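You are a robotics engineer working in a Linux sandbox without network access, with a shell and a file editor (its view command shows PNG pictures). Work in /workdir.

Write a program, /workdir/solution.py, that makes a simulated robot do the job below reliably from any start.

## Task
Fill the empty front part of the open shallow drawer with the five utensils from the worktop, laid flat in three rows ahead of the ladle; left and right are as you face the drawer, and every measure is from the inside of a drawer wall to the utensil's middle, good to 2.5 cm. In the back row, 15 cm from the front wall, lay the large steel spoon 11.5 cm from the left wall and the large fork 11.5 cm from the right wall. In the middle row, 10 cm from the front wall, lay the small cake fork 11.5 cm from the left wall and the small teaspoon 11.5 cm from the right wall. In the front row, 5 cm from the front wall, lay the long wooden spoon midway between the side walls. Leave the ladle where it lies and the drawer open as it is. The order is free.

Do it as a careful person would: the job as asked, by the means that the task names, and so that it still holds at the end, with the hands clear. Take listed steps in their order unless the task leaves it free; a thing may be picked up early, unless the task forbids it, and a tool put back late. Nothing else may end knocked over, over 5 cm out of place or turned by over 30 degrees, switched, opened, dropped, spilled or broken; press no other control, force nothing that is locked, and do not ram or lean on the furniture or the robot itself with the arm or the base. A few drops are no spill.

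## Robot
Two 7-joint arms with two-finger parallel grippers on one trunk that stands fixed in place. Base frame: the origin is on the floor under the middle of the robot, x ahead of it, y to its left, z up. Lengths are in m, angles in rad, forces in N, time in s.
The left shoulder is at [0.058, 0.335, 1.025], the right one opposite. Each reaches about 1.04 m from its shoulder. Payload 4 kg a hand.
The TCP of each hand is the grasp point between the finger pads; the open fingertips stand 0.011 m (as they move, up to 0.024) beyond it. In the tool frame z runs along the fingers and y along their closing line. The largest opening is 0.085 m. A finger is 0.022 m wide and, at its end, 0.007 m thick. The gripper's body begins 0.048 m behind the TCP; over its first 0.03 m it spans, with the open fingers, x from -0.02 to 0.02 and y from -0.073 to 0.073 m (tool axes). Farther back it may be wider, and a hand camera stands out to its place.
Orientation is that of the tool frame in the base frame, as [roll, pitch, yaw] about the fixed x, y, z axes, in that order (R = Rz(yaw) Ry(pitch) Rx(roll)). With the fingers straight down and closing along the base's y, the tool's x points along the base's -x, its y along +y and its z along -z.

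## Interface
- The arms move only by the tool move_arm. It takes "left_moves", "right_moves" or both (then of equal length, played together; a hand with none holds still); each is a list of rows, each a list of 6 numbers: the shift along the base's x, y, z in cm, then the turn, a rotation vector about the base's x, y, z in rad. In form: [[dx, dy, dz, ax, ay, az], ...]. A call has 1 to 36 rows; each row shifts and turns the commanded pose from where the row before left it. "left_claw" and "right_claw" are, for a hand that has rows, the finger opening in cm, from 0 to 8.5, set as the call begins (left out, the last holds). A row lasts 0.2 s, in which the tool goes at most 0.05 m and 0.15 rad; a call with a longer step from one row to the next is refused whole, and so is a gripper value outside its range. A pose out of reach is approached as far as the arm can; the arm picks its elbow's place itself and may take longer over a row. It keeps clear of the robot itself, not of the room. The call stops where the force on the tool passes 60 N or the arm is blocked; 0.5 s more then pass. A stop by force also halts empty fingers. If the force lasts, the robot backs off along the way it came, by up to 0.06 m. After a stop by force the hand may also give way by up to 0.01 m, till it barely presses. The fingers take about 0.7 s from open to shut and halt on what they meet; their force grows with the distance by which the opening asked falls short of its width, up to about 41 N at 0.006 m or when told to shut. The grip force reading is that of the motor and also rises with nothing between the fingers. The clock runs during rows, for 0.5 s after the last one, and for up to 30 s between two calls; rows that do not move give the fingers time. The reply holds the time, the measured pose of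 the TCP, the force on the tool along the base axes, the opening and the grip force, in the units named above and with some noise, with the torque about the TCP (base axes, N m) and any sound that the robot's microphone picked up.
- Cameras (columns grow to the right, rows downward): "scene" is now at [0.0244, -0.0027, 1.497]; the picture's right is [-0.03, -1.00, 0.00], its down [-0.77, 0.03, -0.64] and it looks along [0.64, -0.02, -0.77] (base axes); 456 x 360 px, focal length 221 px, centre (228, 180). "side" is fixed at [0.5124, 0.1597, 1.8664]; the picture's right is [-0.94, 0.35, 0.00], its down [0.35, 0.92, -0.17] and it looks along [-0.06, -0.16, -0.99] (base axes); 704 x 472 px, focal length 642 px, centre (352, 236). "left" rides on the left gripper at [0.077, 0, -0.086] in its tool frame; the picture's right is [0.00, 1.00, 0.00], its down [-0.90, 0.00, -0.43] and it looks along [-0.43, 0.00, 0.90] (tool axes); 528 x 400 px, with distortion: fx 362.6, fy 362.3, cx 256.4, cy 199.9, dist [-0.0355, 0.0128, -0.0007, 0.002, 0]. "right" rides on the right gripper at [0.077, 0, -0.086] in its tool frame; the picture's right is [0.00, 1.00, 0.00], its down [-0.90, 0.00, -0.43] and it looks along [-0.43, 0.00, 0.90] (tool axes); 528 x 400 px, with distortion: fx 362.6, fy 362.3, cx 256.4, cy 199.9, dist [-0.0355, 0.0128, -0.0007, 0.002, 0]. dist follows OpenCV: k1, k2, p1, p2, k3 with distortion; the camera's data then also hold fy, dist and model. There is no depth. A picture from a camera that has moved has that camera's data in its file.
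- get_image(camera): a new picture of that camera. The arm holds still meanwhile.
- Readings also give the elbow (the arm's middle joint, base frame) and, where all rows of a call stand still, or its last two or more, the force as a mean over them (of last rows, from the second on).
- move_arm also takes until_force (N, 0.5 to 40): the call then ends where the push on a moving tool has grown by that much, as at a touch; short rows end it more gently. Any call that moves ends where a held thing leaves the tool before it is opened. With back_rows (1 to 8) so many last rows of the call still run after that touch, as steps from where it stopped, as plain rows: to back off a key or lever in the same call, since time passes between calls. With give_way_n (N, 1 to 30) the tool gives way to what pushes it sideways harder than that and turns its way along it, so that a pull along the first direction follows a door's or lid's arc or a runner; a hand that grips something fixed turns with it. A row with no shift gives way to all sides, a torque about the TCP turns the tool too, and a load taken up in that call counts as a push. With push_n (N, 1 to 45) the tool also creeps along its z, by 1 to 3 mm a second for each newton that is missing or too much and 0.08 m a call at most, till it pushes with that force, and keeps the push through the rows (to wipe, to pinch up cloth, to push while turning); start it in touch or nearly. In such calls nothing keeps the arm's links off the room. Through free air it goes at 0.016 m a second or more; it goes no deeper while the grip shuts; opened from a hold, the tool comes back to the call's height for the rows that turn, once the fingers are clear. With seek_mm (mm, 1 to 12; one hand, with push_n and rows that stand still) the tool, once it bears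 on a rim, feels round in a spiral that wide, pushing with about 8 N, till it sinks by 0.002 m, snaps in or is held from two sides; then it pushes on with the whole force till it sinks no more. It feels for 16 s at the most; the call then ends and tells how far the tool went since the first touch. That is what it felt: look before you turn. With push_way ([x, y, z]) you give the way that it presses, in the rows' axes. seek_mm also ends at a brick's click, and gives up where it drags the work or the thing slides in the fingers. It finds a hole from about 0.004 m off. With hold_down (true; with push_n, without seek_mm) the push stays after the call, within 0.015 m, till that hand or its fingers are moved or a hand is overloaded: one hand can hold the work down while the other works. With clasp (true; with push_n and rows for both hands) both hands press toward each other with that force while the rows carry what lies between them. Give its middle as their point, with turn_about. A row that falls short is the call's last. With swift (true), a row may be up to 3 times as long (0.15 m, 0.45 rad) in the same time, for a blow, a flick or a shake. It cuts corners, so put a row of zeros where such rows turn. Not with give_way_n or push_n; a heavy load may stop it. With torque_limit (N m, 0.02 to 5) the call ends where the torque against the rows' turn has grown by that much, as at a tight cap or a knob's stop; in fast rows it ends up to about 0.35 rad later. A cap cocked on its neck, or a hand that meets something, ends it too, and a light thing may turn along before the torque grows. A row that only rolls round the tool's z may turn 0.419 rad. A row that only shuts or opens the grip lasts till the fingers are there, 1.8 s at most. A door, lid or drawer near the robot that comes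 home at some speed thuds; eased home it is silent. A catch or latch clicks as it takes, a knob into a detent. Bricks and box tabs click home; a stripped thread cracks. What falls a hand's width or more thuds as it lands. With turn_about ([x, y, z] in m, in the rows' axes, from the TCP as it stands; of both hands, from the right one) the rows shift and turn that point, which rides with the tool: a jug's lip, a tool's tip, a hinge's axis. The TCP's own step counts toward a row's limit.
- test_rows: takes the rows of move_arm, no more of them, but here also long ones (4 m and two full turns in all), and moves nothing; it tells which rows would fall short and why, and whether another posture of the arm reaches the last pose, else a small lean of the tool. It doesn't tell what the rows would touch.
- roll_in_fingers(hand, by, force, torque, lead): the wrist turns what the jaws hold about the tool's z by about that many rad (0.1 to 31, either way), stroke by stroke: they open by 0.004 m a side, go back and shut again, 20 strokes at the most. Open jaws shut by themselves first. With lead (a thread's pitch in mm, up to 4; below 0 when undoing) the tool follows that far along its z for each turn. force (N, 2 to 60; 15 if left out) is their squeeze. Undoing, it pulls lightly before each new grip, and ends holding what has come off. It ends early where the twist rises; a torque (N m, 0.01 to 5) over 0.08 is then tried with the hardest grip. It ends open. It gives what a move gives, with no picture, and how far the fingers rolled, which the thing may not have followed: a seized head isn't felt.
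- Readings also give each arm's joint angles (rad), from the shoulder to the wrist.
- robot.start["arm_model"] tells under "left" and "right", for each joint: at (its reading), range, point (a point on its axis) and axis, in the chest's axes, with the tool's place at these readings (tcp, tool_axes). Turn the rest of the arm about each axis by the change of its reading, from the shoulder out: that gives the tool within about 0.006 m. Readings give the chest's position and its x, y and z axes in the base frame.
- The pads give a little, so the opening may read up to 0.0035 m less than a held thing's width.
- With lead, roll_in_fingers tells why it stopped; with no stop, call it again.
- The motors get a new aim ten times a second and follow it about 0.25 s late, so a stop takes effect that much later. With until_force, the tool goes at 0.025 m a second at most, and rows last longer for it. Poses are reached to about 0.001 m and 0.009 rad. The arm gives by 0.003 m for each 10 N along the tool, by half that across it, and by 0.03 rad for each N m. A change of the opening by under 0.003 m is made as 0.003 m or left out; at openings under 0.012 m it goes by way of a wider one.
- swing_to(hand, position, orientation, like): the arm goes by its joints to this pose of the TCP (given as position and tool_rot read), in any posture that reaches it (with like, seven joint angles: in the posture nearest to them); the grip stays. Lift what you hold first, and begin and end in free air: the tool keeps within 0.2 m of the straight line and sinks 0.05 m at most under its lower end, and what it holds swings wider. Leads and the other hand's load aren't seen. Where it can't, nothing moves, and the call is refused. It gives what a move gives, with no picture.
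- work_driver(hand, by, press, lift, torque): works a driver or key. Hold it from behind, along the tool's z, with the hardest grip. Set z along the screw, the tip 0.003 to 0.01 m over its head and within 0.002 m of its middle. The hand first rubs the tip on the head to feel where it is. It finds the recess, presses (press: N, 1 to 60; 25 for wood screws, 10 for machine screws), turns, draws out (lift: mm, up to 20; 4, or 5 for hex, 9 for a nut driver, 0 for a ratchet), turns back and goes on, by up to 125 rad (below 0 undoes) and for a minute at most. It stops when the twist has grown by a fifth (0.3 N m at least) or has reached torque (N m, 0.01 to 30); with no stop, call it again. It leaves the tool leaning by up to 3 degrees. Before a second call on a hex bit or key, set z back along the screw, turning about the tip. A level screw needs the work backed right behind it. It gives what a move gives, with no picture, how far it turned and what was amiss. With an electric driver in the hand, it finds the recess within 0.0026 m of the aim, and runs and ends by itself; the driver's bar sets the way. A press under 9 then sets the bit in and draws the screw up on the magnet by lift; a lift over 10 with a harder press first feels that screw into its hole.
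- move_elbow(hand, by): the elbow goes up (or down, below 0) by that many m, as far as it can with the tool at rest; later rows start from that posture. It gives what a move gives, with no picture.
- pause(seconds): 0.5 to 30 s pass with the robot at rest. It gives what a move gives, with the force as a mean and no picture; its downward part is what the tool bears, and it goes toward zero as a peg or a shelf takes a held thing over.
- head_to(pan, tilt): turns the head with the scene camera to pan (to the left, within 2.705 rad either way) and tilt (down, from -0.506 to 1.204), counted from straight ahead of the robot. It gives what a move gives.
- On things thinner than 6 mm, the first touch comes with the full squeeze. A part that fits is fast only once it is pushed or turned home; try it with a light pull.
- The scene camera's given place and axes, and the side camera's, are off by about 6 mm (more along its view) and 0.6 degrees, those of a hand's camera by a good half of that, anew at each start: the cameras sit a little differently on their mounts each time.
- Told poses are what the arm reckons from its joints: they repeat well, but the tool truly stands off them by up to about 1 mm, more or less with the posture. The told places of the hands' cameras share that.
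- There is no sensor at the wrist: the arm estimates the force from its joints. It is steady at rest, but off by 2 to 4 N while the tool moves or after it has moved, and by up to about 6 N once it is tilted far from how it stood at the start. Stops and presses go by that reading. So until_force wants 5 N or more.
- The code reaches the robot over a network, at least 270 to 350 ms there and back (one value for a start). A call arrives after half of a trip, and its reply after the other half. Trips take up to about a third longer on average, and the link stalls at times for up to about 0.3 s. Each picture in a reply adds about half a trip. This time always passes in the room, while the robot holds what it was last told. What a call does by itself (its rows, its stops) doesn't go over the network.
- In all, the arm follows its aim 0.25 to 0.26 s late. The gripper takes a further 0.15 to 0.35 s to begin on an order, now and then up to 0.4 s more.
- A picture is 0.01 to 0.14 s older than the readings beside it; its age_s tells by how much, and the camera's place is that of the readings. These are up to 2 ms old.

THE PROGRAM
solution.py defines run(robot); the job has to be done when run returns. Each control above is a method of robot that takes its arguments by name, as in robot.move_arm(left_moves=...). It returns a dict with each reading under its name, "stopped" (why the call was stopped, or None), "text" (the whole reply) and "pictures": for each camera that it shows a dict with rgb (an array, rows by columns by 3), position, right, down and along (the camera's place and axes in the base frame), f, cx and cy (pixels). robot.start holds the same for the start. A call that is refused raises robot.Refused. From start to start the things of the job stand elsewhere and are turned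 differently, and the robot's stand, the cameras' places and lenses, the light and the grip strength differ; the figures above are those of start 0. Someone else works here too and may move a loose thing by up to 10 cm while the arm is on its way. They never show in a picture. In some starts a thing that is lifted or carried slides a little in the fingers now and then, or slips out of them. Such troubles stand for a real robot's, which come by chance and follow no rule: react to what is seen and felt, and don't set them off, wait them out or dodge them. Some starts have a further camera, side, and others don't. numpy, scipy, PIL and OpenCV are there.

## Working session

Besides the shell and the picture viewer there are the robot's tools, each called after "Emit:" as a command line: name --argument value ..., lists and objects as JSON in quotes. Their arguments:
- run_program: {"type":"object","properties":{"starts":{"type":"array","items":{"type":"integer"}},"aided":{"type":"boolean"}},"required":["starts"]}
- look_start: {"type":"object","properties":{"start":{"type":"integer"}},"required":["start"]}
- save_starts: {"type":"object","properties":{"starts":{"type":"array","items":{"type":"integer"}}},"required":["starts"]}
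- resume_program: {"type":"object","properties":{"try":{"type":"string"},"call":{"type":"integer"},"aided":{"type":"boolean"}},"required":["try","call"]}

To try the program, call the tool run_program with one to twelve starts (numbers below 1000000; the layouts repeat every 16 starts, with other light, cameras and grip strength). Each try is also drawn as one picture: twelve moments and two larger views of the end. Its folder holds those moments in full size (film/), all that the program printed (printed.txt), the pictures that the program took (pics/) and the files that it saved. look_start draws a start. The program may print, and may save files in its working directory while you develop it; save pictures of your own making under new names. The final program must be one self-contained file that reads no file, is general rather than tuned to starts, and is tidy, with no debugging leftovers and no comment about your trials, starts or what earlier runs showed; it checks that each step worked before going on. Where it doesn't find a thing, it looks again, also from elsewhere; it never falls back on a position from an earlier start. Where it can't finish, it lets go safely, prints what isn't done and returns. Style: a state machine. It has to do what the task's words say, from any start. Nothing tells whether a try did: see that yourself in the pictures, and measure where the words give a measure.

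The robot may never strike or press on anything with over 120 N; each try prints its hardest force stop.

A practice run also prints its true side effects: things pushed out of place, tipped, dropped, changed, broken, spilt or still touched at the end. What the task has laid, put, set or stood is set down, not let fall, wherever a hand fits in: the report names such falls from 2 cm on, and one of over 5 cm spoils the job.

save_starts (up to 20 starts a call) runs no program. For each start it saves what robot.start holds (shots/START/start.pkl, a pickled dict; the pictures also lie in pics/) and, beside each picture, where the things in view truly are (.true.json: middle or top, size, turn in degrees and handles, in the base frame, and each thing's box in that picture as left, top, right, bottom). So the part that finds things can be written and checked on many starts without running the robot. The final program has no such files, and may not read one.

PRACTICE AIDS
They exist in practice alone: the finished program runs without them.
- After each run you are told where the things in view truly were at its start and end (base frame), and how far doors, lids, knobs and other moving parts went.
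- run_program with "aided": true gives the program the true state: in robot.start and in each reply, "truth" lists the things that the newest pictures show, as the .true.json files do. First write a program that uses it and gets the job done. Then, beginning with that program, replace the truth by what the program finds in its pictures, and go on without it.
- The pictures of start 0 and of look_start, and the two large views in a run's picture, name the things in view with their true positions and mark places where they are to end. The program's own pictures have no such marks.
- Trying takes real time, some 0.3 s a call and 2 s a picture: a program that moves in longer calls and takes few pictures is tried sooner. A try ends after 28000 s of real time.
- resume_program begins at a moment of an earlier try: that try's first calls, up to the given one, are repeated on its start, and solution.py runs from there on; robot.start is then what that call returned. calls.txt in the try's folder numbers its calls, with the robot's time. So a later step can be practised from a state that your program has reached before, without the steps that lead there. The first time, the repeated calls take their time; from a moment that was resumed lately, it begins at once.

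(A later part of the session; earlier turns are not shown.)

```bash
cd /workdir; mkdir -p dev; cat > dev/truth.py <<'E'
import json,glob,pickle,numpy as np
def things(s):
    d={}
    for f in sorted(glob.glob(f'/workdir/shots/{s}/pics/*.true.json')):
        for t in json.load(open(f))['things']:
            d.setdefault(t['name'],t)
    return d
def start(s): return pickle.load(open(f'/workdir/shots/{s}/start.pkl','rb'))
E
python3 -c "
import sys; sys.path.insert(0,'dev')
from truth import *
for s in range(16):
    st=start(s)
    print('==',s, list(st['pictures']), st['left_position'],st['right_position'],st['head pan, tilt'],st['chest position'], [(c,p['rgb'].shape[:2],p['f']) for c,p in st['pictures'].items()])
    for n,t in things(s).items():
        print('   ',n,{k:v for k,v in t.items() if k not in('name','box','moves','tilt')})
"
```

```text
== 0 ['scene', 'right', 'left', 'side'] [0.4102, 0.2078, 1.1577] [0.3543, -0.1274, 1.1673] [-0.033, 0.878] [0.0, 0.0001, 1.025] [('scene', (360, 456), 220.9), ('right', (400, 528), 362.6), ('left', (400, 528), 362.6), ('side', (472, 704), 642.4)]
    spoon {'centre': [0.549, 0.116, 0.905], 'size': [0.191, 0.038, 0.01], 'yaw': -90.0, 'foot_top_z': [0.9, 0.91]}
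    pan unit drawer {'top': [0.493, 0.001, 0.764], 'size': [0.453, 0.464], 'yaw': -90.0}
    fork {'centre': [0.643, 0.142, 0.905], 'size': [0.19, 0.024, 0.01], 'yaw': -90.0, 'foot_top_z': [0.9, 0.91]}
    cake fork {'centre': [0.559, -0.132, 0.905], 'size': [0.145, 0.018, 0.01], 'yaw': -90.0, 'foot_top_z': [0.9, 0.91]}
    teaspoon {'centre': [0.63, -0.121, 0.905], 'size': [0.131, 0.026, 0.01], 'yaw': -90.0, 'foot_top_z': [0.9, 0.91]}
    wooden spoon {'centre': [0.71, 0.0, 0.908], 'size': [0.299, 0.048, 0.016], 'yaw': -90.0, 'foot_top_z': [0.9, 0.916], 'handles': [[0.71, 0.059, 0.906]]}
    dishwasher power button {'centre': [0.494, -0.303, 0.818], 'axis': [1.0, 0.0, 0.0], 'now': -0.0, 'shut_open': [0.0, 0.004]}
    utensil drawer {'centre': [0.45, 0.001, 0.784], 'handles': [[0.248, 0.001, 0.756]], 'axis': [-1.0, 0.0, 0.0], 'now': 0.26, 'shut_open': [0.0, 0.384]}
== 1 ['scene', 'right', 'left', 'side'] [0.4469, 0.1105, 1.1321] [0.4046, -0.2177, 1.158] [-0.052, 0.979] [0.0001, -0.0, 1.0247] [('scene', (360, 456), 201.2), ('right', (400, 528), 362.6), ('left', (400, 528), 362.6), ('side', (472, 704), 452.5)]
    spoon {'centre': [0.616, 0.179, 0.905], 'size': [0.191, 0.038, 0.01], 'yaw': -90.0, 'foot_top_z': [0.9, 0.91]}
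    pan unit drawer {'top': [0.543, -0.049, 0.764], 'size': [0.453, 0.464], 'yaw': -90.0}
    fork {'centre': [0.685, 0.15, 0.905], 'size': [0.19, 0.024, 0.01], 'yaw': -90.0, 'foot_top_z': [0.9, 0.91]}
    cake fork {'centre': [0.6, -0.17, 0.905], 'size': [0.145, 0.018, 0.01], 'yaw': -90.0, 'foot_top_z': [0.9, 0.91]}
    teaspoon {'centre': [0.7, -0.11, 0.905], 'size': [0.131, 0.026, 0.01], 'yaw': -90.0, 'foot_top_z': [0.9, 0.91]}
    wooden spoon {'centre': [0.756, -0.08, 0.908], 'size': [0.299, 0.048, 0.016], 'yaw': -90.0, 'foot_top_z': [0.9, 0.916], 'handles': [[0.756, -0.021, 0.906]]}
    utensil drawer {'centre': [0.5, -0.049, 0.784], 'handles': [[0.298, -0.049, 0.756]], 'axis': [-1.0, 0.0, 0.0], 'now': 0.26, 'shut_open': [0.0, 0.384]}
    dishwasher power button {'centre': [0.544, -0.353, 0.818], 'axis': [1.0, 0.0, 0.0], 'now': -0.0, 'shut_open': [0.0, 0.004]}
    ladle {'centre': [0.543, -0.114, 0.801], 'size': [0.263, 0.069, 0.074], 'yaw': -90.0, 'foot_top_z': [0.764, 0.838], 'handles': [[0.544, -0.066, 0.779]]}
    dishwasher dial {'centre': [0.535, -0.452, 0.818], 'handles': [[0.532, -0.452, 0.818]], 'axis': [1.0, 0.0, 0.0], 'pivot': [0.548, -0.452, 0.818], 'now': 0.0, 'shut_open': [0.0, 120.0]}
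== 2 ['scene', 'right', 'left', 'side'] [0.3859, 0.2502, 1.1591] [0.3633, -0.097, 1.1659] [0.291, 0.918] [-0.0001, -0.0001, 1.0248] [('scene', (360, 456), 170.3), ('right', (400, 528), 362.6), ('left', (400, 528), 362.6), ('side', (472, 704), 629.1)]
    spoon {'centre': [0.555, 0.256, 0.905], 'size': [0.191, 0.038, 0.01], 'yaw': -90.0, 'foot_top_z': [0.9, 0.91]}
    pan unit drawer {'top': [0.493, 0.001, 0.764], 'size': [0.453, 0.464], 'yaw': -90.0}
    fork {'centre': [0.653, 0.213, 0.905], 'size': [0.19, 0.024, 0.01], 'yaw': -90.0, 'foot_top_z': [0.9, 0.91]}
    cake fork {'centre': [0.559, -0.037, 0.905], 'size': [0.145, 0.018, 0.01], 'yaw': -90.0, 'foot_top_z': [0.9, 0.91]}
    teaspoon {'centre': [0.648, -0.063, 0.905], 'size': [0.131, 0.026, 0.01], 'yaw': -90.0, 'foot_top_z': [0.9, 0.91]}
    wooden spoon {'centre': [0.716, 0.066, 0.908], 'size': [0.299, 0.048, 0.016], 'yaw': -90.0, 'foot_top_z': [0.9, 0.916], 'handles': [[0.716, 0.125, 0.906]]}
    utensil drawer {'centre': [0.45, 0.001, 0.784], 'handles': [[0.248, 0.001, 0.756]], 'axis': [-1.0, 0.0, 0.0], 'now': 0.26, 'shut_open': [0.0, 0.384]}
    dishwasher power button {'centre': [0.494, -0.303, 0.818], 'axis': [1.0, 0.0, 0.0], 'now': -0.0, 'shut_open': [0.0, 0.004]}
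== 3 ['scene', 'right', 'left', 'side'] [0.3557, 0.123, 1.1809] [0.343, -0.1553, 1.1639] [0.017, 0.824] [0.0001, 0.0001, 1.0248] [('scene', (360, 456), 170.7), ('right', (400, 528), 362.6), ('left', (400, 528), 362.6), ('side', (472, 704), 648.4)]
    spoon {'centre': [0.549, 0.155, 0.905], 'size': [0.191, 0.038, 0.01], 'yaw': -90.0, 'foot_top_z': [0.9, 0.91]}
    pan unit drawer {'top': [0.493, 0.001, 0.764], 'size': [0.453, 0.464], 'yaw': -90.0}
    fork {'centre': [0.625, 0.145, 0.905], 'size': [0.19, 0.024, 0.01], 'yaw': -90.0, 'foot_top_z': [0.9, 0.91]}
    cake fork {'centre': [0.532, -0.115, 0.905], 'size': [0.145, 0.018, 0.01], 'yaw': -90.0, 'foot_top_z': [0.9, 0.91]}
    teaspoon {'centre': [0.643, -0.091, 0.905], 'size': [0.131, 0.026, 0.01], 'yaw': -90.0, 'foot_top_z': [0.9, 0.91]}
    wooden spoon {'centre': [0.715, 0.015, 0.908], 'size': [0.299, 0.048, 0.016], 'yaw': -90.0, 'foot_top_z': [0.9, 0.916], 'handles': [[0.715, 0.074, 0.906]]}
    dishwasher power button {'centre': [0.494, -0.303, 0.818], 'axis': [1.0, 0.0, 0.0], 'now': -0.0, 'shut_open': [0.0, 0.004]}
    utensil drawer {'centre': [0.45, 0.001, 0.784], 'handles': [[0.248, 0.001, 0.756]], 'axis': [-1.0, 0.0, 0.0], 'now': 0.26, 'shut_open': [0.0, 0.384]}
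    dishwasher dial {'centre': [0.485, -0.402, 0.818], 'handles': [[0.482, -0.402, 0.818]], 'axis': [1.0, 0.0, 0.0], 'pivot': [0.498, -0.402, 0.818], 'now': 0.0, 'shut_open': [0.0, 120.0]}
== 4 ['scene', 'right', 'left', 'side'] [0.4026, 0.2218, 1.1236] [0.4365, -0.1445, 1.1378] [0.012, 0.894] [0.0, -0.0001, 1.0247] [('scene', (360, 456), 219.5), ('right', (400, 528), 362.6), ('left', (400, 528), 362.6), ('side', (472, 704), 648.4)]
    spoon {'centre': [0.598, 0.138, 0.905], 'size': [0.191, 0.038, 0.01], 'yaw': -90.0, 'foot_top_z': [0.9, 0.91]}
    pan unit drawer {'top': [0.543, 0.001, 0.764], 'size': [0.453, 0.464], 'yaw': -90.0}
    fork {'centre': [0.687, 0.205, 0.905], 'size': [0.19, 0.024, 0.01], 'yaw': -90.0, 'foot_top_z': [0.9, 0.91]}
    cake fork {'centre': [0.592, -0.069, 0.905], 'size': [0.145, 0.018, 0.01], 'yaw': -90.0, 'foot_top_z': [0.9, 0.91]}
    teaspoon {'centre': [0.694, -0.075, 0.905], 'size': [0.131, 0.026, 0.01], 'yaw': -90.0, 'foot_top_z': [0.9, 0.91]}
    wooden spoon {'centre': [0.749, 0.066, 0.908], 'size': [0.299, 0.048, 0.016], 'yaw': -90.0, 'foot_top_z': [0.9, 0.916], 'handles': [[0.749, 0.125, 0.906]]}
    ladle {'centre': [0.543, -0.092, 0.801], 'size': [0.263, 0.069, 0.074], 'yaw': -90.0, 'foot_top_z': [0.764, 0.838], 'handles': [[0.544, -0.044, 0.779]]}
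    dishwasher power button {'centre': [0.544, -0.303, 0.818], 'axis': [1.0, 0.0, 0.0], 'now': -0.0, 'shut_open': [0.0, 0.004]}
    utensil drawer {'centre': [0.5, 0.001, 0.784], 'handles': [[0.298, 0.001, 0.756]], 'axis': [-1.0, 0.0, 0.0], 'now': 0.26, 'shut_open': [0.0, 0.384]}
    dishwasher dial {'centre': [0.535, -0.402, 0.818], 'handles': [[0.532, -0.402, 0.818]], 'axis': [1.0, 0.0, 0.0], 'pivot': [0.548, -0.402, 0.818], 'now': 0.0, 'shut_open': [0.0, 120.0]}
== 5 ['scene', 'right', 'left', 'side'] [0.362, 0.1019, 1.1687] [0.3277, -0.1841, 1.1979] [0.098, 0.84] [0.0001, -0.0, 1.0249] [('scene', (360, 456), 174.5), ('right', (400, 528), 362.6), ('left', (400, 528), 362.6), ('side', (472, 704), 504.2)]
    spoon {'centre': [0.553, 0.18, 0.905], 'size': [0.191, 0.038, 0.01], 'yaw': -90.0, 'foot_top_z': [0.9, 0.91]}
    pan unit drawer {'top': [0.493, -0.049, 0.764], 'size': [0.453, 0.464], 'yaw': -90.0}
    fork {'centre': [0.624, 0.115, 0.905], 'size': [0.19, 0.024, 0.01], 'yaw': -90.0, 'foot_top_z': [0.9, 0.91]}
    cake fork {'centre': [0.55, -0.17, 0.905], 'size': [0.145, 0.018, 0.01], 'yaw': -90.0, 'foot_top_z': [0.9, 0.91]}
    teaspoon {'centre': [0.627, -0.22, 0.905], 'size': [0.131, 0.026, 0.01], 'yaw': -90.0, 'foot_top_z': [0.9, 0.91]}
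    wooden spoon {'centre': [0.682, -0.031, 0.908], 'size': [0.299, 0.048, 0.016], 'yaw': -90.0, 'foot_top_z': [0.9, 0.916], 'handles': [[0.682, 0.028, 0.906]]}
    utensil drawer {'centre': [0.45, -0.049, 0.784], 'handles': [[0.248, -0.049, 0.756]], 'axis': [-1.0, 0.0, 0.0], 'now': 0.26, 'shut_open': [0.0, 0.384]}
    dishwasher power button {'centre': [0.494, -0.353, 0.818], 'axis': [1.0, 0.0, 0.0], 'now': -0.0, 'shut_open': [0.0, 0.004]}
== 6 ['scene', 'right', 'left', 'side'] [0.4187, 0.1902, 1.1104] [0.347, -0.1446, 1.1852] [-0.199, 1.045] [0.0, 0.0002, 1.0248] [('scene', (360, 456), 177.4), ('right', (400, 528), 362.6), ('left', (400, 528), 362.6), ('side', (472, 704), 635.5)]
    spoon {'centre': [0.498, 0.2, 0.905], 'size': [0.191, 0.038, 0.01], 'yaw': -90.0, 'foot_top_z': [0.9, 0.91]}
    pan unit drawer {'top': [0.443, -0.049, 0.764], 'size': [0.453, 0.464], 'yaw': -90.0}
    fork {'centre': [0.56, 0.134, 0.905], 'size': [0.19, 0.024, 0.01], 'yaw': -90.0, 'foot_top_z': [0.9, 0.91]}
    cake fork {'centre': [0.48, -0.122, 0.905], 'size': [0.145, 0.018, 0.01], 'yaw': -90.0, 'foot_top_z': [0.9, 0.91]}
    teaspoon {'centre': [0.579, -0.114, 0.905], 'size': [0.131, 0.026, 0.01], 'yaw': -90.0, 'foot_top_z': [0.9, 0.91]}
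    wooden spoon {'centre': [0.63, 0.002, 0.908], 'size': [0.299, 0.048, 0.016], 'yaw': -90.0, 'foot_top_z': [0.9, 0.916], 'handles': [[0.63, 0.061, 0.906]]}
    utensil drawer {'centre': [0.4, -0.049, 0.784], 'handles': [[0.198, -0.049, 0.756]], 'axis': [-1.0, 0.0, 0.0], 'now': 0.26, 'shut_open': [0.0, 0.384]}
    dishwasher power button {'centre': [0.444, -0.353, 0.818], 'axis': [1.0, 0.0, 0.0], 'now': -0.0, 'shut_open': [0.0, 0.004]}
== 7 ['scene', 'right', 'left', 'side'] [0.3924, 0.2397, 1.1377] [0.3653, -0.0904, 1.1789] [0.318, 0.941] [0.0002, -0.0001, 1.0248] [('scene', (360, 456), 190.9), ('right', (400, 528), 362.6), ('left', (400, 528), 362.6), ('side', (472, 704), 648.4)]
    spoon {'centre': [0.536, 0.278, 0.905], 'size': [0.191, 0.038, 0.01], 'yaw': -90.0, 'foot_top_z': [0.9, 0.91]}
    pan unit drawer {'top': [0.493, 0.051, 0.764], 'size': [0.453, 0.464], 'yaw': -90.0}
    fork {'centre': [0.616, 0.28, 0.905], 'size': [0.19, 0.024, 0.01], 'yaw': -90.0, 'foot_top_z': [0.9, 0.91]}
    cake fork {'centre': [0.55, -0.07, 0.905], 'size': [0.145, 0.018, 0.01], 'yaw': -90.0, 'foot_top_z': [0.9, 0.91]}
    teaspoon {'centre': [0.622, -0.088, 0.905], 'size': [0.131, 0.026, 0.01], 'yaw': -90.0, 'foot_top_z': [0.9, 0.91]}
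    wooden spoon {'centre': [0.715, 0.057, 0.908], 'size': [0.299, 0.048, 0.016], 'yaw': -90.0, 'foot_top_z': [0.9, 0.916], 'handles': [[0.715, 0.116, 0.906]]}
    utensil drawer {'centre': [0.45, 0.051, 0.784], 'handles': [[0.248, 0.051, 0.756]], 'axis': [-1.0, 0.0, 0.0], 'now': 0.26, 'shut_open': [0.0, 0.384]}
    dishwasher power button {'centre': [0.494, -0.253, 0.818], 'axis': [1.0, 0.0, 0.0], 'now': -0.0, 'shut_open': [0.0, 0.004]}
== 8 ['scene', 'right', 'left', 'side'] [0.3485, 0.1419, 1.1808] [0.3442, -0.1517, 1.1937] [0.12, 0.888] [-0.0, -0.0, 1.0248] [('scene', (360, 456), 235.0), ('right', (400, 528), 362.6), ('left', (400, 528), 362.6), ('side', (472, 704), 538.1)]
    spoon {'centre': [0.569, 0.092, 0.905], 'size': [0.191, 0.038, 0.01], 'yaw': -90.0, 'foot_top_z': [0.9, 0.91]}
    pan unit drawer {'top': [0.493, -0.049, 0.764], 'size': [0.453, 0.464], 'yaw': -90.0}
    fork {'centre': [0.612, 0.155, 0.905], 'size': [0.19, 0.024, 0.01], 'yaw': -90.0, 'foot_top_z': [0.9, 0.91]}
    cake fork {'centre': [0.581, -0.145, 0.905], 'size': [0.145, 0.018, 0.01], 'yaw': -90.0, 'foot_top_z': [0.9, 0.91]}
    teaspoon {'centre': [0.63, -0.171, 0.905], 'size': [0.131, 0.026, 0.01], 'yaw': -90.0, 'foot_top_z': [0.9, 0.91]}
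    wooden spoon {'centre': [0.683, -0.056, 0.908], 'size': [0.299, 0.048, 0.016], 'yaw': -90.0, 'foot_top_z': [0.9, 0.916], 'handles': [[0.683, 0.003, 0.906]]}
    ladle {'centre': [0.493, -0.013, 0.801], 'size': [0.263, 0.069, 0.074], 'yaw': -90.0, 'foot_top_z': [0.764, 0.838], 'handles': [[0.494, 0.035, 0.779]]}
    utensil drawer {'centre': [0.45, -0.049, 0.784], 'handles': [[0.248, -0.049, 0.756]], 'axis': [-1.0, 0.0, 0.0], 'now': 0.26, 'shut_open': [0.0, 0.384]}
== 9 ['scene', 'right', 'left', 'side'] [0.405, 0.2182, 1.0993] [0.4277, -0.1709, 1.1329] [0.12, 1.127] [-0.0001, 0.0001, 1.0247] [('scene', (360, 456), 185.8), ('right', (400, 528), 362.6), ('left', (400, 528), 362.6), ('side', (472, 704), 648.4)]
    spoon {'centre': [0.513, 0.224, 0.905], 'size': [0.191, 0.038, 0.01], 'yaw': -90.0, 'foot_top_z': [0.9, 0.91]}
    pan unit drawer {'top': [0.443, 0.001, 0.764], 'size': [0.453, 0.464], 'yaw': -90.0}
    fork {'centre': [0.561, 0.261, 0.905], 'size': [0.19, 0.024, 0.01], 'yaw': -90.0, 'foot_top_z': [0.9, 0.91]}
    cake fork {'centre': [0.508, -0.095, 0.905], 'size': [0.145, 0.018, 0.01], 'yaw': -90.0, 'foot_top_z': [0.9, 0.91]}
    teaspoon {'centre': [0.581, -0.049, 0.905], 'size': [0.131, 0.026, 0.01], 'yaw': -90.0, 'foot_top_z': [0.9, 0.91]}
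    wooden spoon {'centre': [0.648, -0.019, 0.908], 'size': [0.299, 0.048, 0.016], 'yaw': -90.0, 'foot_top_z': [0.9, 0.916], 'handles': [[0.648, 0.04, 0.906]]}
    ladle {'centre': [0.443, 0.06, 0.801], 'size': [0.263, 0.069, 0.074], 'yaw': -90.0, 'foot_top_z': [0.764, 0.838], 'handles': [[0.444, 0.108, 0.779]]}
    utensil drawer {'centre': [0.4, 0.001, 0.784], 'handles': [[0.198, 0.001, 0.756]], 'axis': [-1.0, 0.0, 0.0], 'now': 0.26, 'shut_open': [0.0, 0.384]}
    dishwasher dial {'centre': [0.435, -0.402, 0.818], 'handles': [[0.432, -0.402, 0.818]], 'axis': [1.0, 0.0, 0.0], 'pivot': [0.448, -0.402, 0.818], 'now': 0.0, 'shut_open': [0.0, 120.0]}
== 10 ['scene', 'right', 'left', 'side'] [0.4231, 0.18, 1.1203] [0.3325, -0.1748, 1.1913] [0.009, 1.014] [-0.0002, 0.0, 1.0247] [('scene', (360, 456), 208.9), ('right', (400, 528), 362.6), ('left', (400, 528), 362.6), ('side', (472, 704), 483.3)]
    spoon {'centre': [0.587, 0.12, 0.905], 'size': [0.191, 0.038, 0.01], 'yaw': -90.0, 'foot_top_z': [0.9, 0.91]}
    pan unit drawer {'top': [0.543, 0.002, 0.764], 'size': [0.453, 0.464], 'yaw': -90.0}
    fork {'centre': [0.673, 0.094, 0.905], 'size': [0.19, 0.024, 0.01], 'yaw': -90.0, 'foot_top_z': [0.9, 0.91]}
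    cake fork {'centre': [0.602, -0.164, 0.905], 'size': [0.145, 0.018, 0.01], 'yaw': -90.0, 'foot_top_z': [0.9, 0.91]}
    teaspoon {'centre': [0.671, -0.175, 0.905], 'size': [0.131, 0.026, 0.01], 'yaw': -90.0, 'foot_top_z': [0.9, 0.91]}
    wooden spoon {'centre': [0.748, -0.053, 0.908], 'size': [0.299, 0.048, 0.016], 'yaw': -90.0, 'foot_top_z': [0.9, 0.916], 'handles': [[0.748, 0.006, 0.906]]}
    utensil drawer {'centre': [0.5, 0.002, 0.784], 'handles': [[0.298, 0.002, 0.756]], 'axis': [-1.0, 0.0, 0.0], 'now': 0.26, 'shut_open': [0.0, 0.384]}
    dishwasher power button {'centre': [0.544, -0.303, 0.818], 'axis': [1.0, 0.0, 0.0], 'now': -0.0, 'shut_open': [0.0, 0.004]}
== 11 ['scene', 'right', 'left', 'side'] [0.3583, 0.1138, 1.189] [0.412, -0.2044, 1.1472] [-0.211, 0.846] [0.0001, 0.0, 1.0249] [('scene', (360, 456), 178.4), ('right', (400, 528), 362.6), ('left', (400, 528), 362.6), ('side', (472, 704), 543.7)]
    spoon {'centre': [0.533, 0.105, 0.905], 'size': [0.191, 0.038, 0.01], 'yaw': -90.0, 'foot_top_z': [0.9, 0.91]}
    pan unit drawer {'top': [0.493, 0.001, 0.764], 'size': [0.453, 0.464], 'yaw': -90.0}
    fork {'centre': [0.634, 0.12, 0.905], 'size': [0.19, 0.024, 0.01], 'yaw': -90.0, 'foot_top_z': [0.9, 0.91]}
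    cake fork {'centre': [0.55, -0.12, 0.905], 'size': [0.145, 0.018, 0.01], 'yaw': -90.0, 'foot_top_z': [0.9, 0.91]}
    teaspoon {'centre': [0.63, -0.121, 0.905], 'size': [0.131, 0.026, 0.01], 'yaw': -90.0, 'foot_top_z': [0.9, 0.91]}
    wooden spoon {'centre': [0.684, -0.072, 0.908], 'size': [0.299, 0.048, 0.016], 'yaw': -90.0, 'foot_top_z': [0.9, 0.916], 'handles': [[0.684, -0.013, 0.906]]}
    dishwasher power button {'centre': [0.494, -0.303, 0.818], 'axis': [1.0, 0.0, 0.0], 'now': -0.0, 'shut_open': [0.0, 0.004]}
    dishwasher dial {'centre': [0.485, -0.402, 0.818], 'handles': [[0.482, -0.402, 0.818]], 'axis': [1.0, 0.0, 0.0], 'pivot': [0.498, -0.402, 0.818], 'now': 0.0, 'shut_open': [0.0, 120.0]}
    ladle {'centre': [0.493, 0.037, 0.801], 'size': [0.263, 0.069, 0.074], 'yaw': -90.0, 'foot_top_z': [0.764, 0.838], 'handles': [[0.494, 0.085, 0.779]]}
    utensil drawer {'centre': [0.45, 0.001, 0.784], 'handles': [[0.248, 0.001, 0.756]], 'axis': [-1.0, 0.0, 0.0], 'now': 0.26, 'shut_open': [0.0, 0.384]}
== 12 ['scene', 'right', 'left', 'side'] [0.4295, 0.1621, 1.1161] [0.3539, -0.127, 1.1672] [-0.089, 0.897] [0.0, -0.0002, 1.0247] [('scene', (360, 456), 174.9), ('right', (400, 528), 362.6), ('left', (400, 528), 362.6), ('side', (472, 704), 466.9)]
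    spoon {'centre': [0.514, 0.23, 0.905], 'size': [0.191, 0.038, 0.01], 'yaw': -90.0, 'foot_top_z': [0.9, 0.91]}
    pan unit drawer {'top': [0.443, 0.002, 0.764], 'size': [0.453, 0.464], 'yaw': -90.0}
    fork {'centre': [0.584, 0.198, 0.905], 'size': [0.19, 0.024, 0.01], 'yaw': -90.0, 'foot_top_z': [0.9, 0.91]}
    cake fork {'centre': [0.5, -0.12, 0.905], 'size': [0.145, 0.018, 0.01], 'yaw': -90.0, 'foot_top_z': [0.9, 0.91]}
    teaspoon {'centre': [0.596, -0.168, 0.905], 'size': [0.131, 0.026, 0.01], 'yaw': -90.0, 'foot_top_z': [0.9, 0.91]}
    wooden spoon {'centre': [0.674, -0.02, 0.908], 'size': [0.299, 0.048, 0.016], 'yaw': -90.0, 'foot_top_z': [0.9, 0.916], 'handles': [[0.674, 0.039, 0.906]]}
    utensil drawer {'centre': [0.4, 0.002, 0.784], 'handles': [[0.198, 0.002, 0.756]], 'axis': [-1.0, 0.0, 0.0], 'now': 0.26, 'shut_open': [0.0, 0.384]}
    dishwasher power button {'centre': [0.444, -0.303, 0.818], 'axis': [1.0, 0.0, 0.0], 'now': -0.0, 'shut_open': [0.0, 0.004]}
== 13 ['scene', 'right', 'left', 'side'] [0.3923, 0.2402, 1.1393] [0.3639, -0.0958, 1.1479] [-0.07, 0.981] [0.0, 0.0001, 1.0249] [('scene', (360, 456), 201.1), ('right', (400, 528), 362.6), ('left', (400, 528), 362.6), ('side', (472, 704), 520.3)]
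    spoon {'centre': [0.567, 0.178, 0.905], 'size': [0.191, 0.038, 0.01], 'yaw': -90.0, 'foot_top_z': [0.9, 0.91]}
    pan unit drawer {'top': [0.493, 0.051, 0.764], 'size': [0.453, 0.464], 'yaw': -90.0}
    fork {'centre': [0.649, 0.233, 0.905], 'size': [0.19, 0.024, 0.01], 'yaw': -90.0, 'foot_top_z': [0.9, 0.91]}
    cake fork {'centre': [0.578, -0.157, 0.905], 'size': [0.145, 0.018, 0.01], 'yaw': -90.0, 'foot_top_z': [0.9, 0.91]}
    teaspoon {'centre': [0.635, -0.106, 0.905], 'size': [0.131, 0.026, 0.01], 'yaw': -90.0, 'foot_top_z': [0.9, 0.91]}
    wooden spoon {'centre': [0.726, -0.034, 0.908], 'size': [0.299, 0.048, 0.016], 'yaw': -90.0, 'foot_top_z': [0.9, 0.916], 'handles': [[0.726, 0.025, 0.906]]}
    dishwasher power button {'centre': [0.494, -0.253, 0.818], 'axis': [1.0, 0.0, 0.0], 'now': -0.0, 'shut_open': [0.0, 0.004]}
    utensil drawer {'centre': [0.45, 0.051, 0.784], 'handles': [[0.248, 0.051, 0.756]], 'axis': [-1.0, 0.0, 0.0], 'now': 0.26, 'shut_open': [0.0, 0.384]}
    ladle {'centre': [0.493, 0.111, 0.801], 'size': [0.263, 0.069, 0.074], 'yaw': -90.0, 'foot_top_z': [0.764, 0.838], 'handles': [[0.494, 0.159, 0.779]]}
    dishwasher dial {'centre': [0.485, -0.352, 0.818], 'handles': [[0.482, -0.352, 0.818]], 'axis': [1.0, 0.0, 0.0], 'pivot': [0.498, -0.352, 0.818], 'now': 0.0, 'shut_open': [0.0, 120.0]}
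== 14 ['scene', 'right', 'left', 'side'] [0.3572, 0.117, 1.1929] [0.3486, -0.1404, 1.1578] [-0.093, 0.976] [0.0001, -0.0, 1.0248] [('scene', (360, 456), 221.4), ('right', (400, 528), 362.6), ('left', (400, 528), 362.6), ('side', (472, 704), 550.9)]
    spoon {'centre': [0.486, 0.217, 0.905], 'size': [0.191, 0.038, 0.01], 'yaw': -90.0, 'foot_top_z': [0.9, 0.91]}
    pan unit drawer {'top': [0.443, -0.048, 0.764], 'size': [0.453, 0.464], 'yaw': -90.0}
    fork {'centre': [0.561, 0.179, 0.905], 'size': [0.19, 0.024, 0.01], 'yaw': -90.0, 'foot_top_z': [0.9, 0.91]}
    cake fork {'centre': [0.474, -0.148, 0.905], 'size': [0.145, 0.018, 0.01], 'yaw': -90.0, 'foot_top_z': [0.9, 0.91]}
    teaspoon {'centre': [0.566, -0.194, 0.905], 'size': [0.131, 0.026, 0.01], 'yaw': -90.0, 'foot_top_z': [0.9, 0.91]}
    wooden spoon {'centre': [0.647, -0.09, 0.908], 'size': [0.299, 0.048, 0.016], 'yaw': -90.0, 'foot_top_z': [0.9, 0.916], 'handles': [[0.647, -0.031, 0.906]]}
    ladle {'centre': [0.443, -0.01, 0.801], 'size': [0.263, 0.069, 0.074], 'yaw': -90.0, 'foot_top_z': [0.764, 0.838], 'handles': [[0.444, 0.038, 0.779]]}
    utensil drawer {'centre': [0.4, -0.048, 0.784], 'handles': [[0.198, -0.048, 0.756]], 'axis': [-1.0, 0.0, 0.0], 'now': 0.26, 'shut_open': [0.0, 0.384]}
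    dishwasher power button {'centre': [0.444, -0.353, 0.818], 'axis': [1.0, 0.0, 0.0], 'now': -0.0, 'shut_open': [0.0, 0.004]}
== 15 ['scene', 'right', 'left', 'side'] [0.4203, 0.1867, 1.0932] [0.4355, -0.1479, 1.1345] [0.312, 0.853] [-0.0, -0.0, 1.0247] [('scene', (360, 456), 198.5), ('right', (400, 528), 362.6), ('left', (400, 528), 362.6), ('side', (472, 704), 648.4)]
    spoon {'centre': [0.583, 0.194, 0.905], 'size': [0.191, 0.038, 0.01], 'yaw': -90.0, 'foot_top_z': [0.9, 0.91]}
    pan unit drawer {'top': [0.543, 0.051, 0.764], 'size': [0.453, 0.464], 'yaw': -90.0}
    fork {'centre': [0.666, 0.254, 0.905], 'size': [0.19, 0.024, 0.01], 'yaw': -90.0, 'foot_top_z': [0.9, 0.91]}
    cake fork {'centre': [0.6, -0.07, 0.905], 'size': [0.145, 0.018, 0.01], 'yaw': -90.0, 'foot_top_z': [0.9, 0.91]}
    teaspoon {'centre': [0.664, -0.117, 0.905], 'size': [0.131, 0.026, 0.01], 'yaw': -90.0, 'foot_top_z': [0.9, 0.91]}
    wooden spoon {'centre': [0.733, -0.028, 0.908], 'size': [0.299, 0.048, 0.016], 'yaw': -90.0, 'foot_top_z': [0.9, 0.916], 'handles': [[0.733, 0.031, 0.906]]}
    utensil drawer {'centre': [0.5, 0.051, 0.784], 'handles': [[0.298, 0.051, 0.756]], 'axis': [-1.0, 0.0, 0.0], 'now': 0.26, 'shut_open': [0.0, 0.384]}
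    dishwasher power button {'centre': [0.544, -0.253, 0.818], 'axis': [1.0, 0.0, 0.0], 'now': -0.0, 'shut_open': [0.0, 0.004]}
    ladle {'centre': [0.543, -0.028, 0.801], 'size': [0.263, 0.069, 0.074], 'yaw': -90.0, 'foot_top_z': [0.764, 0.838], 'handles': [[0.544, 0.02, 0.779]]}
    dishwasher dial {'centre': [0.535, -0.352, 0.818], 'handles': [[0.532, -0.352, 0.818]], 'axis': [1.0, 0.0, 0.0], 'pivot': [0.548, -0.352, 0.818], 'now': 0.0, 'shut_open': [0.0, 120.0]}
```

```bash
cd /workdir; python3 -c "
import sys; sys.path.insert(0,'dev')
from truth import *
import cv2
for cam in ['scene','side','left','right']:
  for half in range(2):
    ims=[]
    for s in range(8*half,8*half+8):
        p=start(s)['pictures'].get(cam)
        im=np.zeros((360,480,3),np.uint8) if p is None else cv2.resize(p['rgb'],(480,360),interpolation=cv2.INTER_AREA)
        im=im.copy(); cv2.putText(im,str(s),(5,25),0,0.8,(255,255,0),2); ims.append(im)
    M=np.vstack([np.hstack(ims[i*4:i*4+4]) for i in range(2)])
    cv2.imwrite(f'dev/m_{cam}{half}.png',M[...,::-1])
"
```

```text
(no output)
```

View /workdir/dev/m_scene0.png

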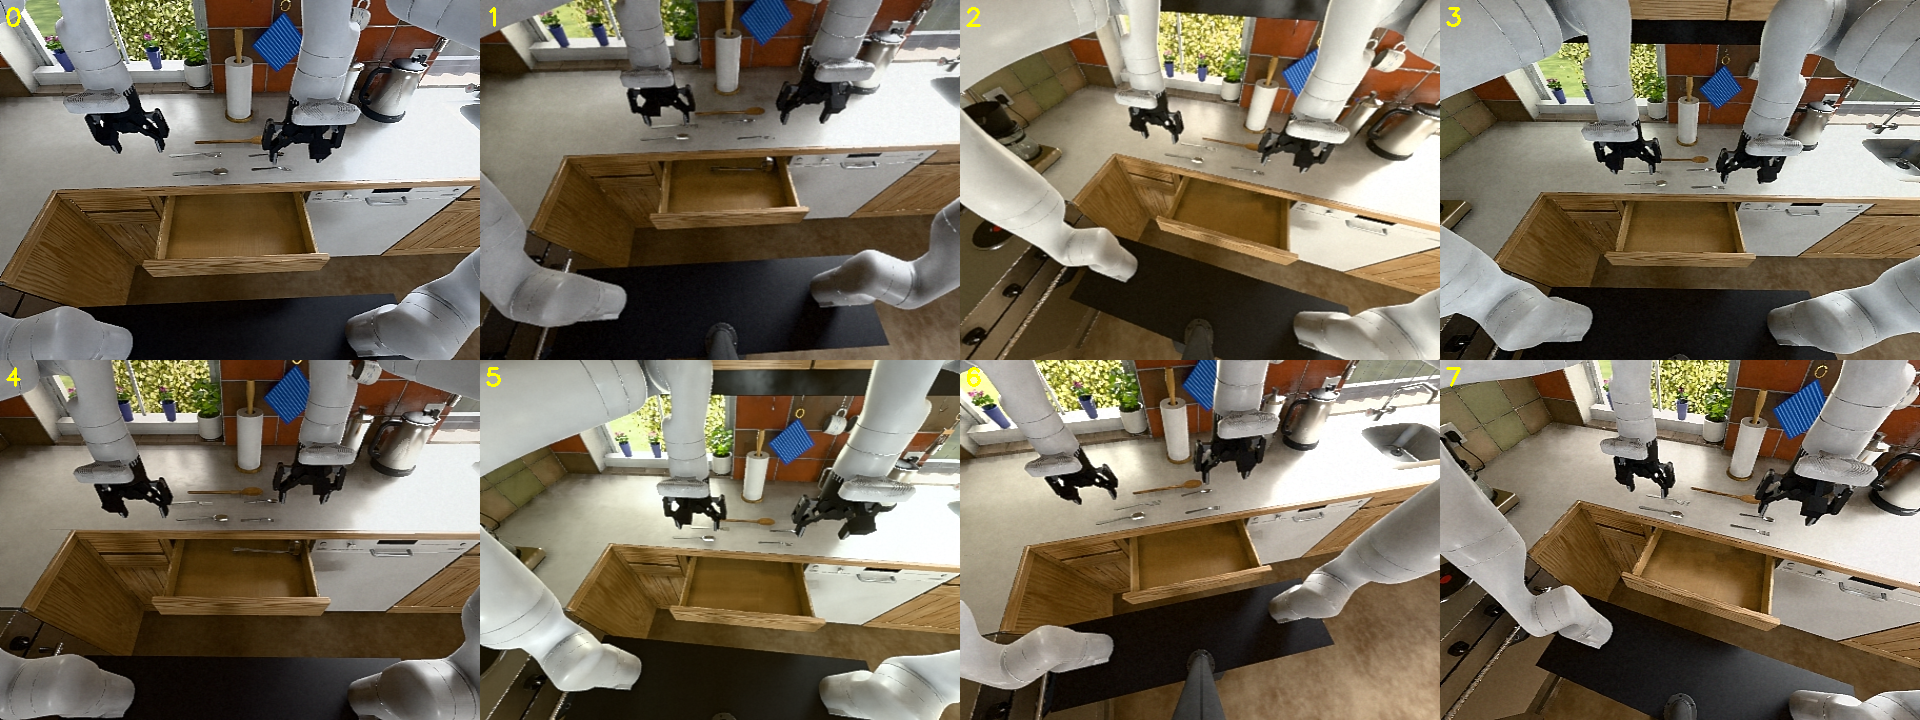

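View /workdir/dev/m_side0.png

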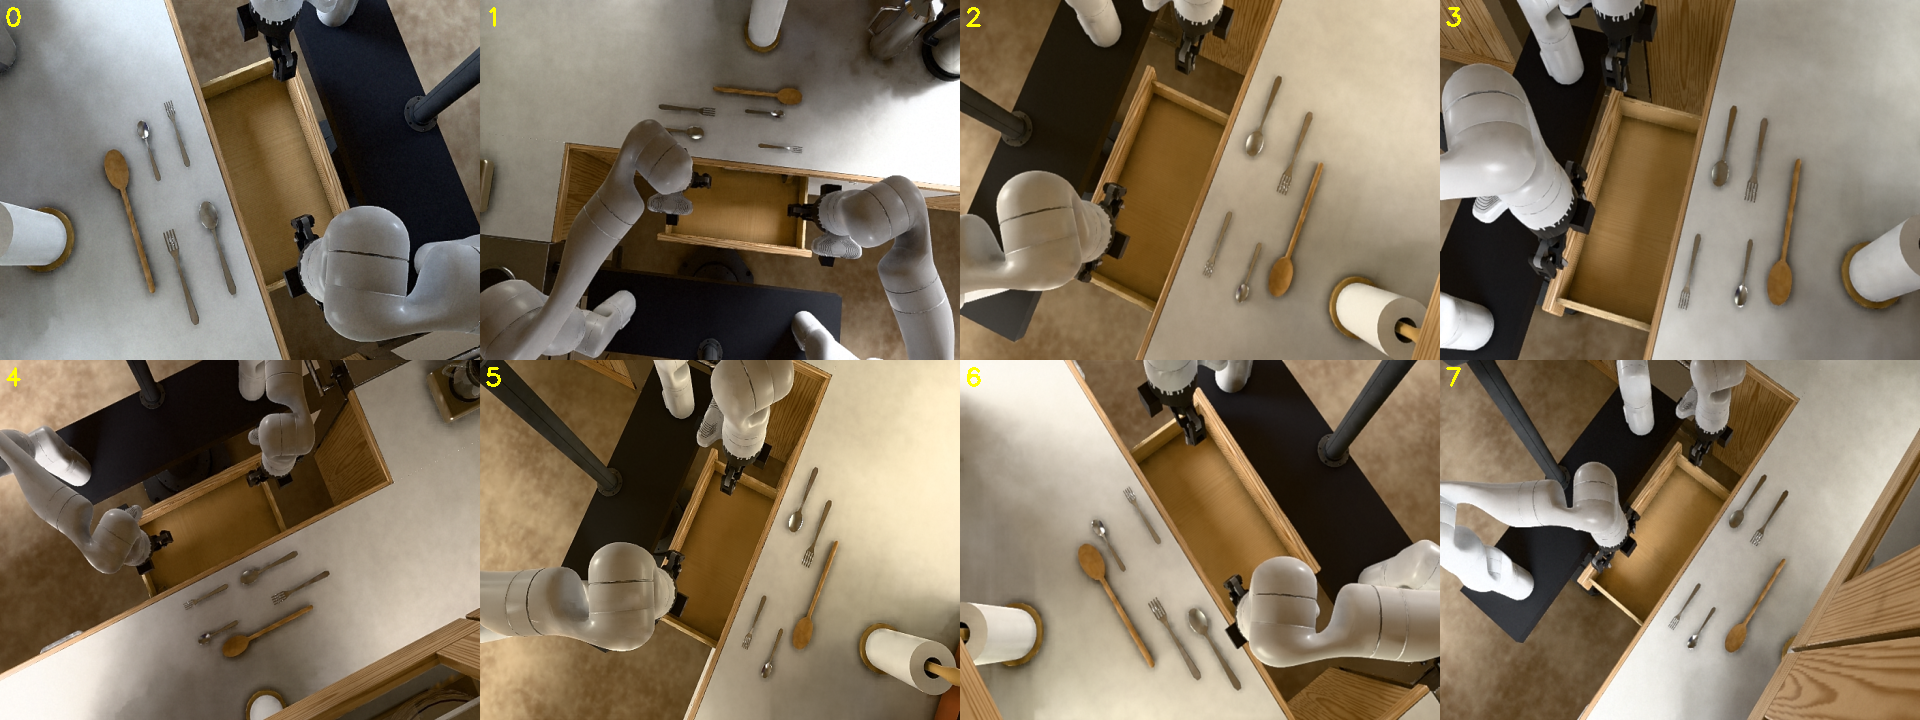

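View /workdir/dev/m_right1.png

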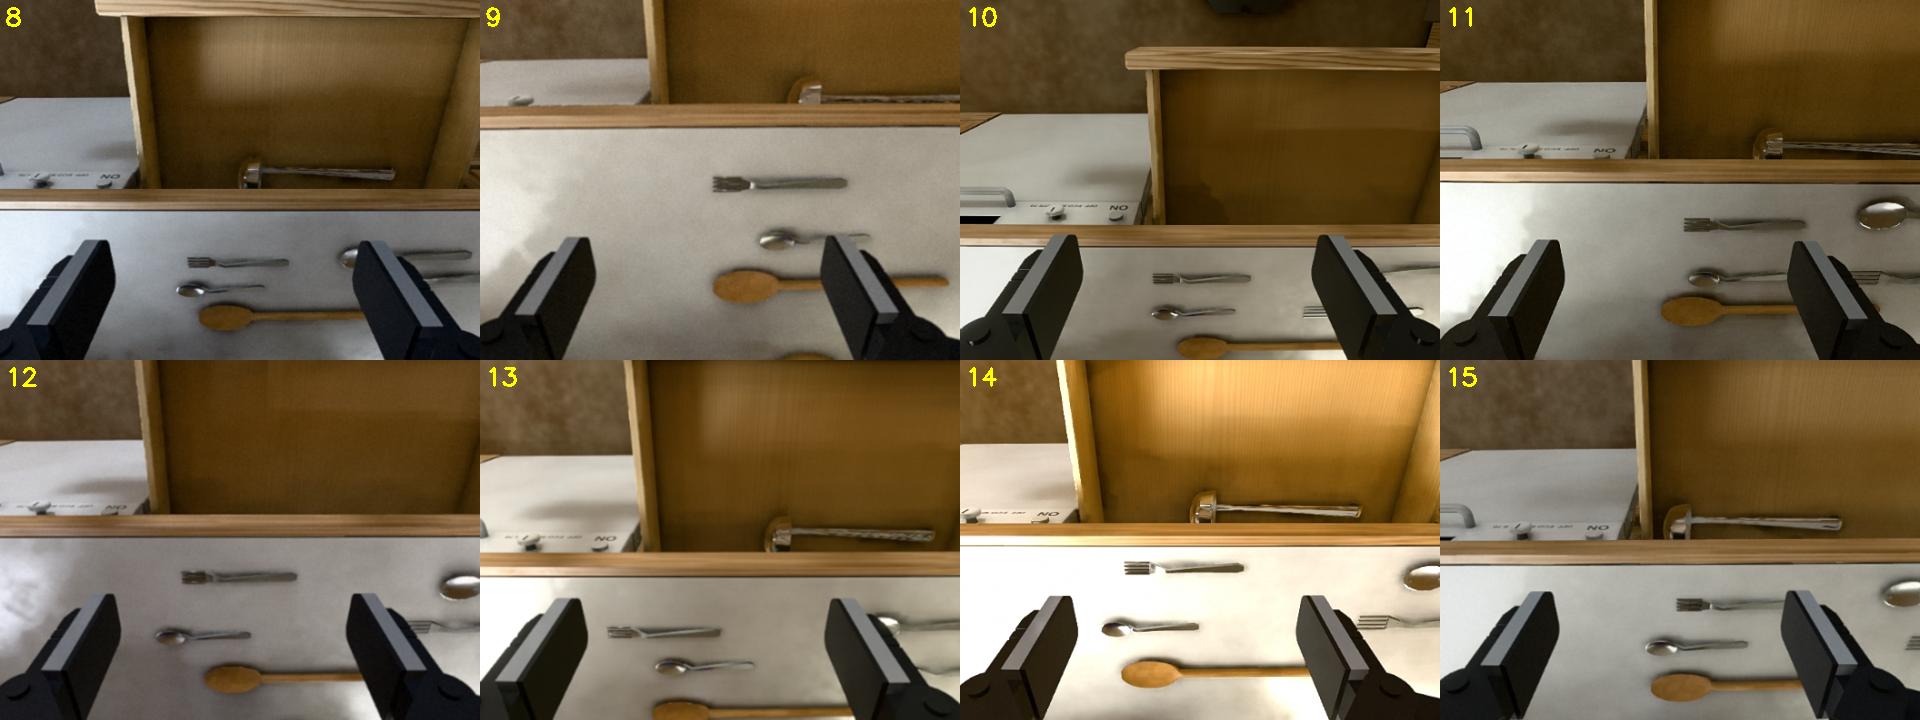

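```bash
cd /workdir; cat > dev/common.py <<'E'
import numpy as np, pickle
from scipy.spatial.transform import Rotation as Rot
def tool(yaw=0.0, lean=(0,0)):
    """fingers down, camera side (tool x) at azimuth yaw; lean = rotvec about base x,y"""
    R=np.array([[np.cos(yaw),np.sin(yaw),0],[np.sin(yaw),-np.cos(yaw),0],[0,0,-1.]])
    return Rot.from_rotvec([lean[0],lean[1],0]).as_matrix()@R
class Ctl:
    def __init__(s,robot):
        s.r=robot; s.last=robot.start
        s.p={h:np.array(robot.start[h+'_position'],float) for h in('left','right')}
        s.R={h:Rot.from_euler('xyz',robot.start[h+'_tool_rot']).as_matrix() for h in('left','right')}
        s.log=[]
    def rows(s,h,p,R,step=0.04,n=None):
        d=np.array(p)-s.p[h]; w=Rot.from_matrix(R@s.R[h].T).as_rotvec()
        if n is None: n=int(max(1,np.ceil(np.linalg.norm(d)/step),np.ceil(np.linalg.norm(w)/0.14)))
        return [[float(v) for v in np.r_[d*100/n,w/n]]]*n
    def go(s,h,p,R=None,claw=None,step=0.04,still=0,**kw):
        if R is None: R=s.R[h]
        a={h+'_moves':s.rows(h,p,R,step)+[[0.]*6]*still}
        if claw is not None: a[h+'_claw']=claw
        r=s.r.move_arm(**a,**kw); s.last=r
        s.p[h]=np.array(p,float); s.R[h]=R
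        m=np.array(r[h+'_position']); Rm=Rot.from_euler('xyz',r[h+'_tool_rot']).as_matrix()
        print(h,'t',r['time'],'goal',np.round(p,4),'err',np.round(m-p,4),'rerr',np.round(Rot.from_matrix(Rm@R.T).as_rotvec(),3),'F',r[h+'_contact_force'],'w',r[h+'_gripper_width'],r[h+'_grasp_force'],'q',r[h+'_joint angles'],'stop',r['stopped'],list(r.get('pictures',{})))
        if r['stopped']: s.p[h]=m; s.R[h]=Rm
        return r
    def shot(s,cam,tag=''):
        r=s.r.get_image(camera=cam)
        s.log.append((tag,cam,r['pictures'][cam],{k:v for k,v in r.items() if k not in('pictures',)}))
        return r
    def save(s): pickle.dump(s.log,open('log.pkl','wb'))
E
cat dev/common.py > solution.py; cat >> solution.py <<'E'
def run(robot):
    c=Ctl(robot); T={t['name']:t for t in robot.start['truth']} if isinstance(robot.start['truth'],list) else robot.start['truth']
    print(type(robot.start['truth']), list(T))
    pi=np.pi
    r=c.go('right',[0.35,-0.40,1.2],tool(pi)); print(r['text'])
    c.go('left',[0.36,0.0,1.17],tool(pi)); r=c.shot('left','A'); print(r['text'])
    c.go('left',[0.36,0.15,1.17],tool(pi)); c.shot('left','B')
    c.go('left',[0.60,0.15,1.15],tool(pi)); c.shot('left','C')
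    c.go('left',[0.58,0.0,1.15],tool(pi)); c.shot('left','D')
    c.go('left',[0.55,0.10,1.05],tool(pi/2)); c.shot('left','E')
    c.go('left',[0.55,0.10,0.97],tool(pi/2),claw=4); c.shot('left','F'); c.shot('scene'); c.shot('side')
    c.go('left',[0.55,0.10,1.1],tool(pi/2),claw=0); c.shot('left','G')
    c.go('left',[0.36,0.0,1.1],tool(pi/2),claw=8.5); c.shot('left','H')
    c.go('left',[0.36,0.0,1.1],tool(pi/2),claw=1.5); c.shot('scene'); c.shot('side')
    print(robot.test_rows(left_moves=c.rows('left',[0.756,0.0,0.93],tool(pi/2)))['text'])
    c.go('left',[0.36,0.35,1.2],tool(pi),claw=8.5)
    c.go('right',[0.55,-0.13,1.05],tool(-pi/2)); c.shot('right','I')
    c.go('right',[0.36,0.0,1.1],tool(-pi/2)); c.shot('right','J')
    c.save()
E
```

```text
(no output)
```

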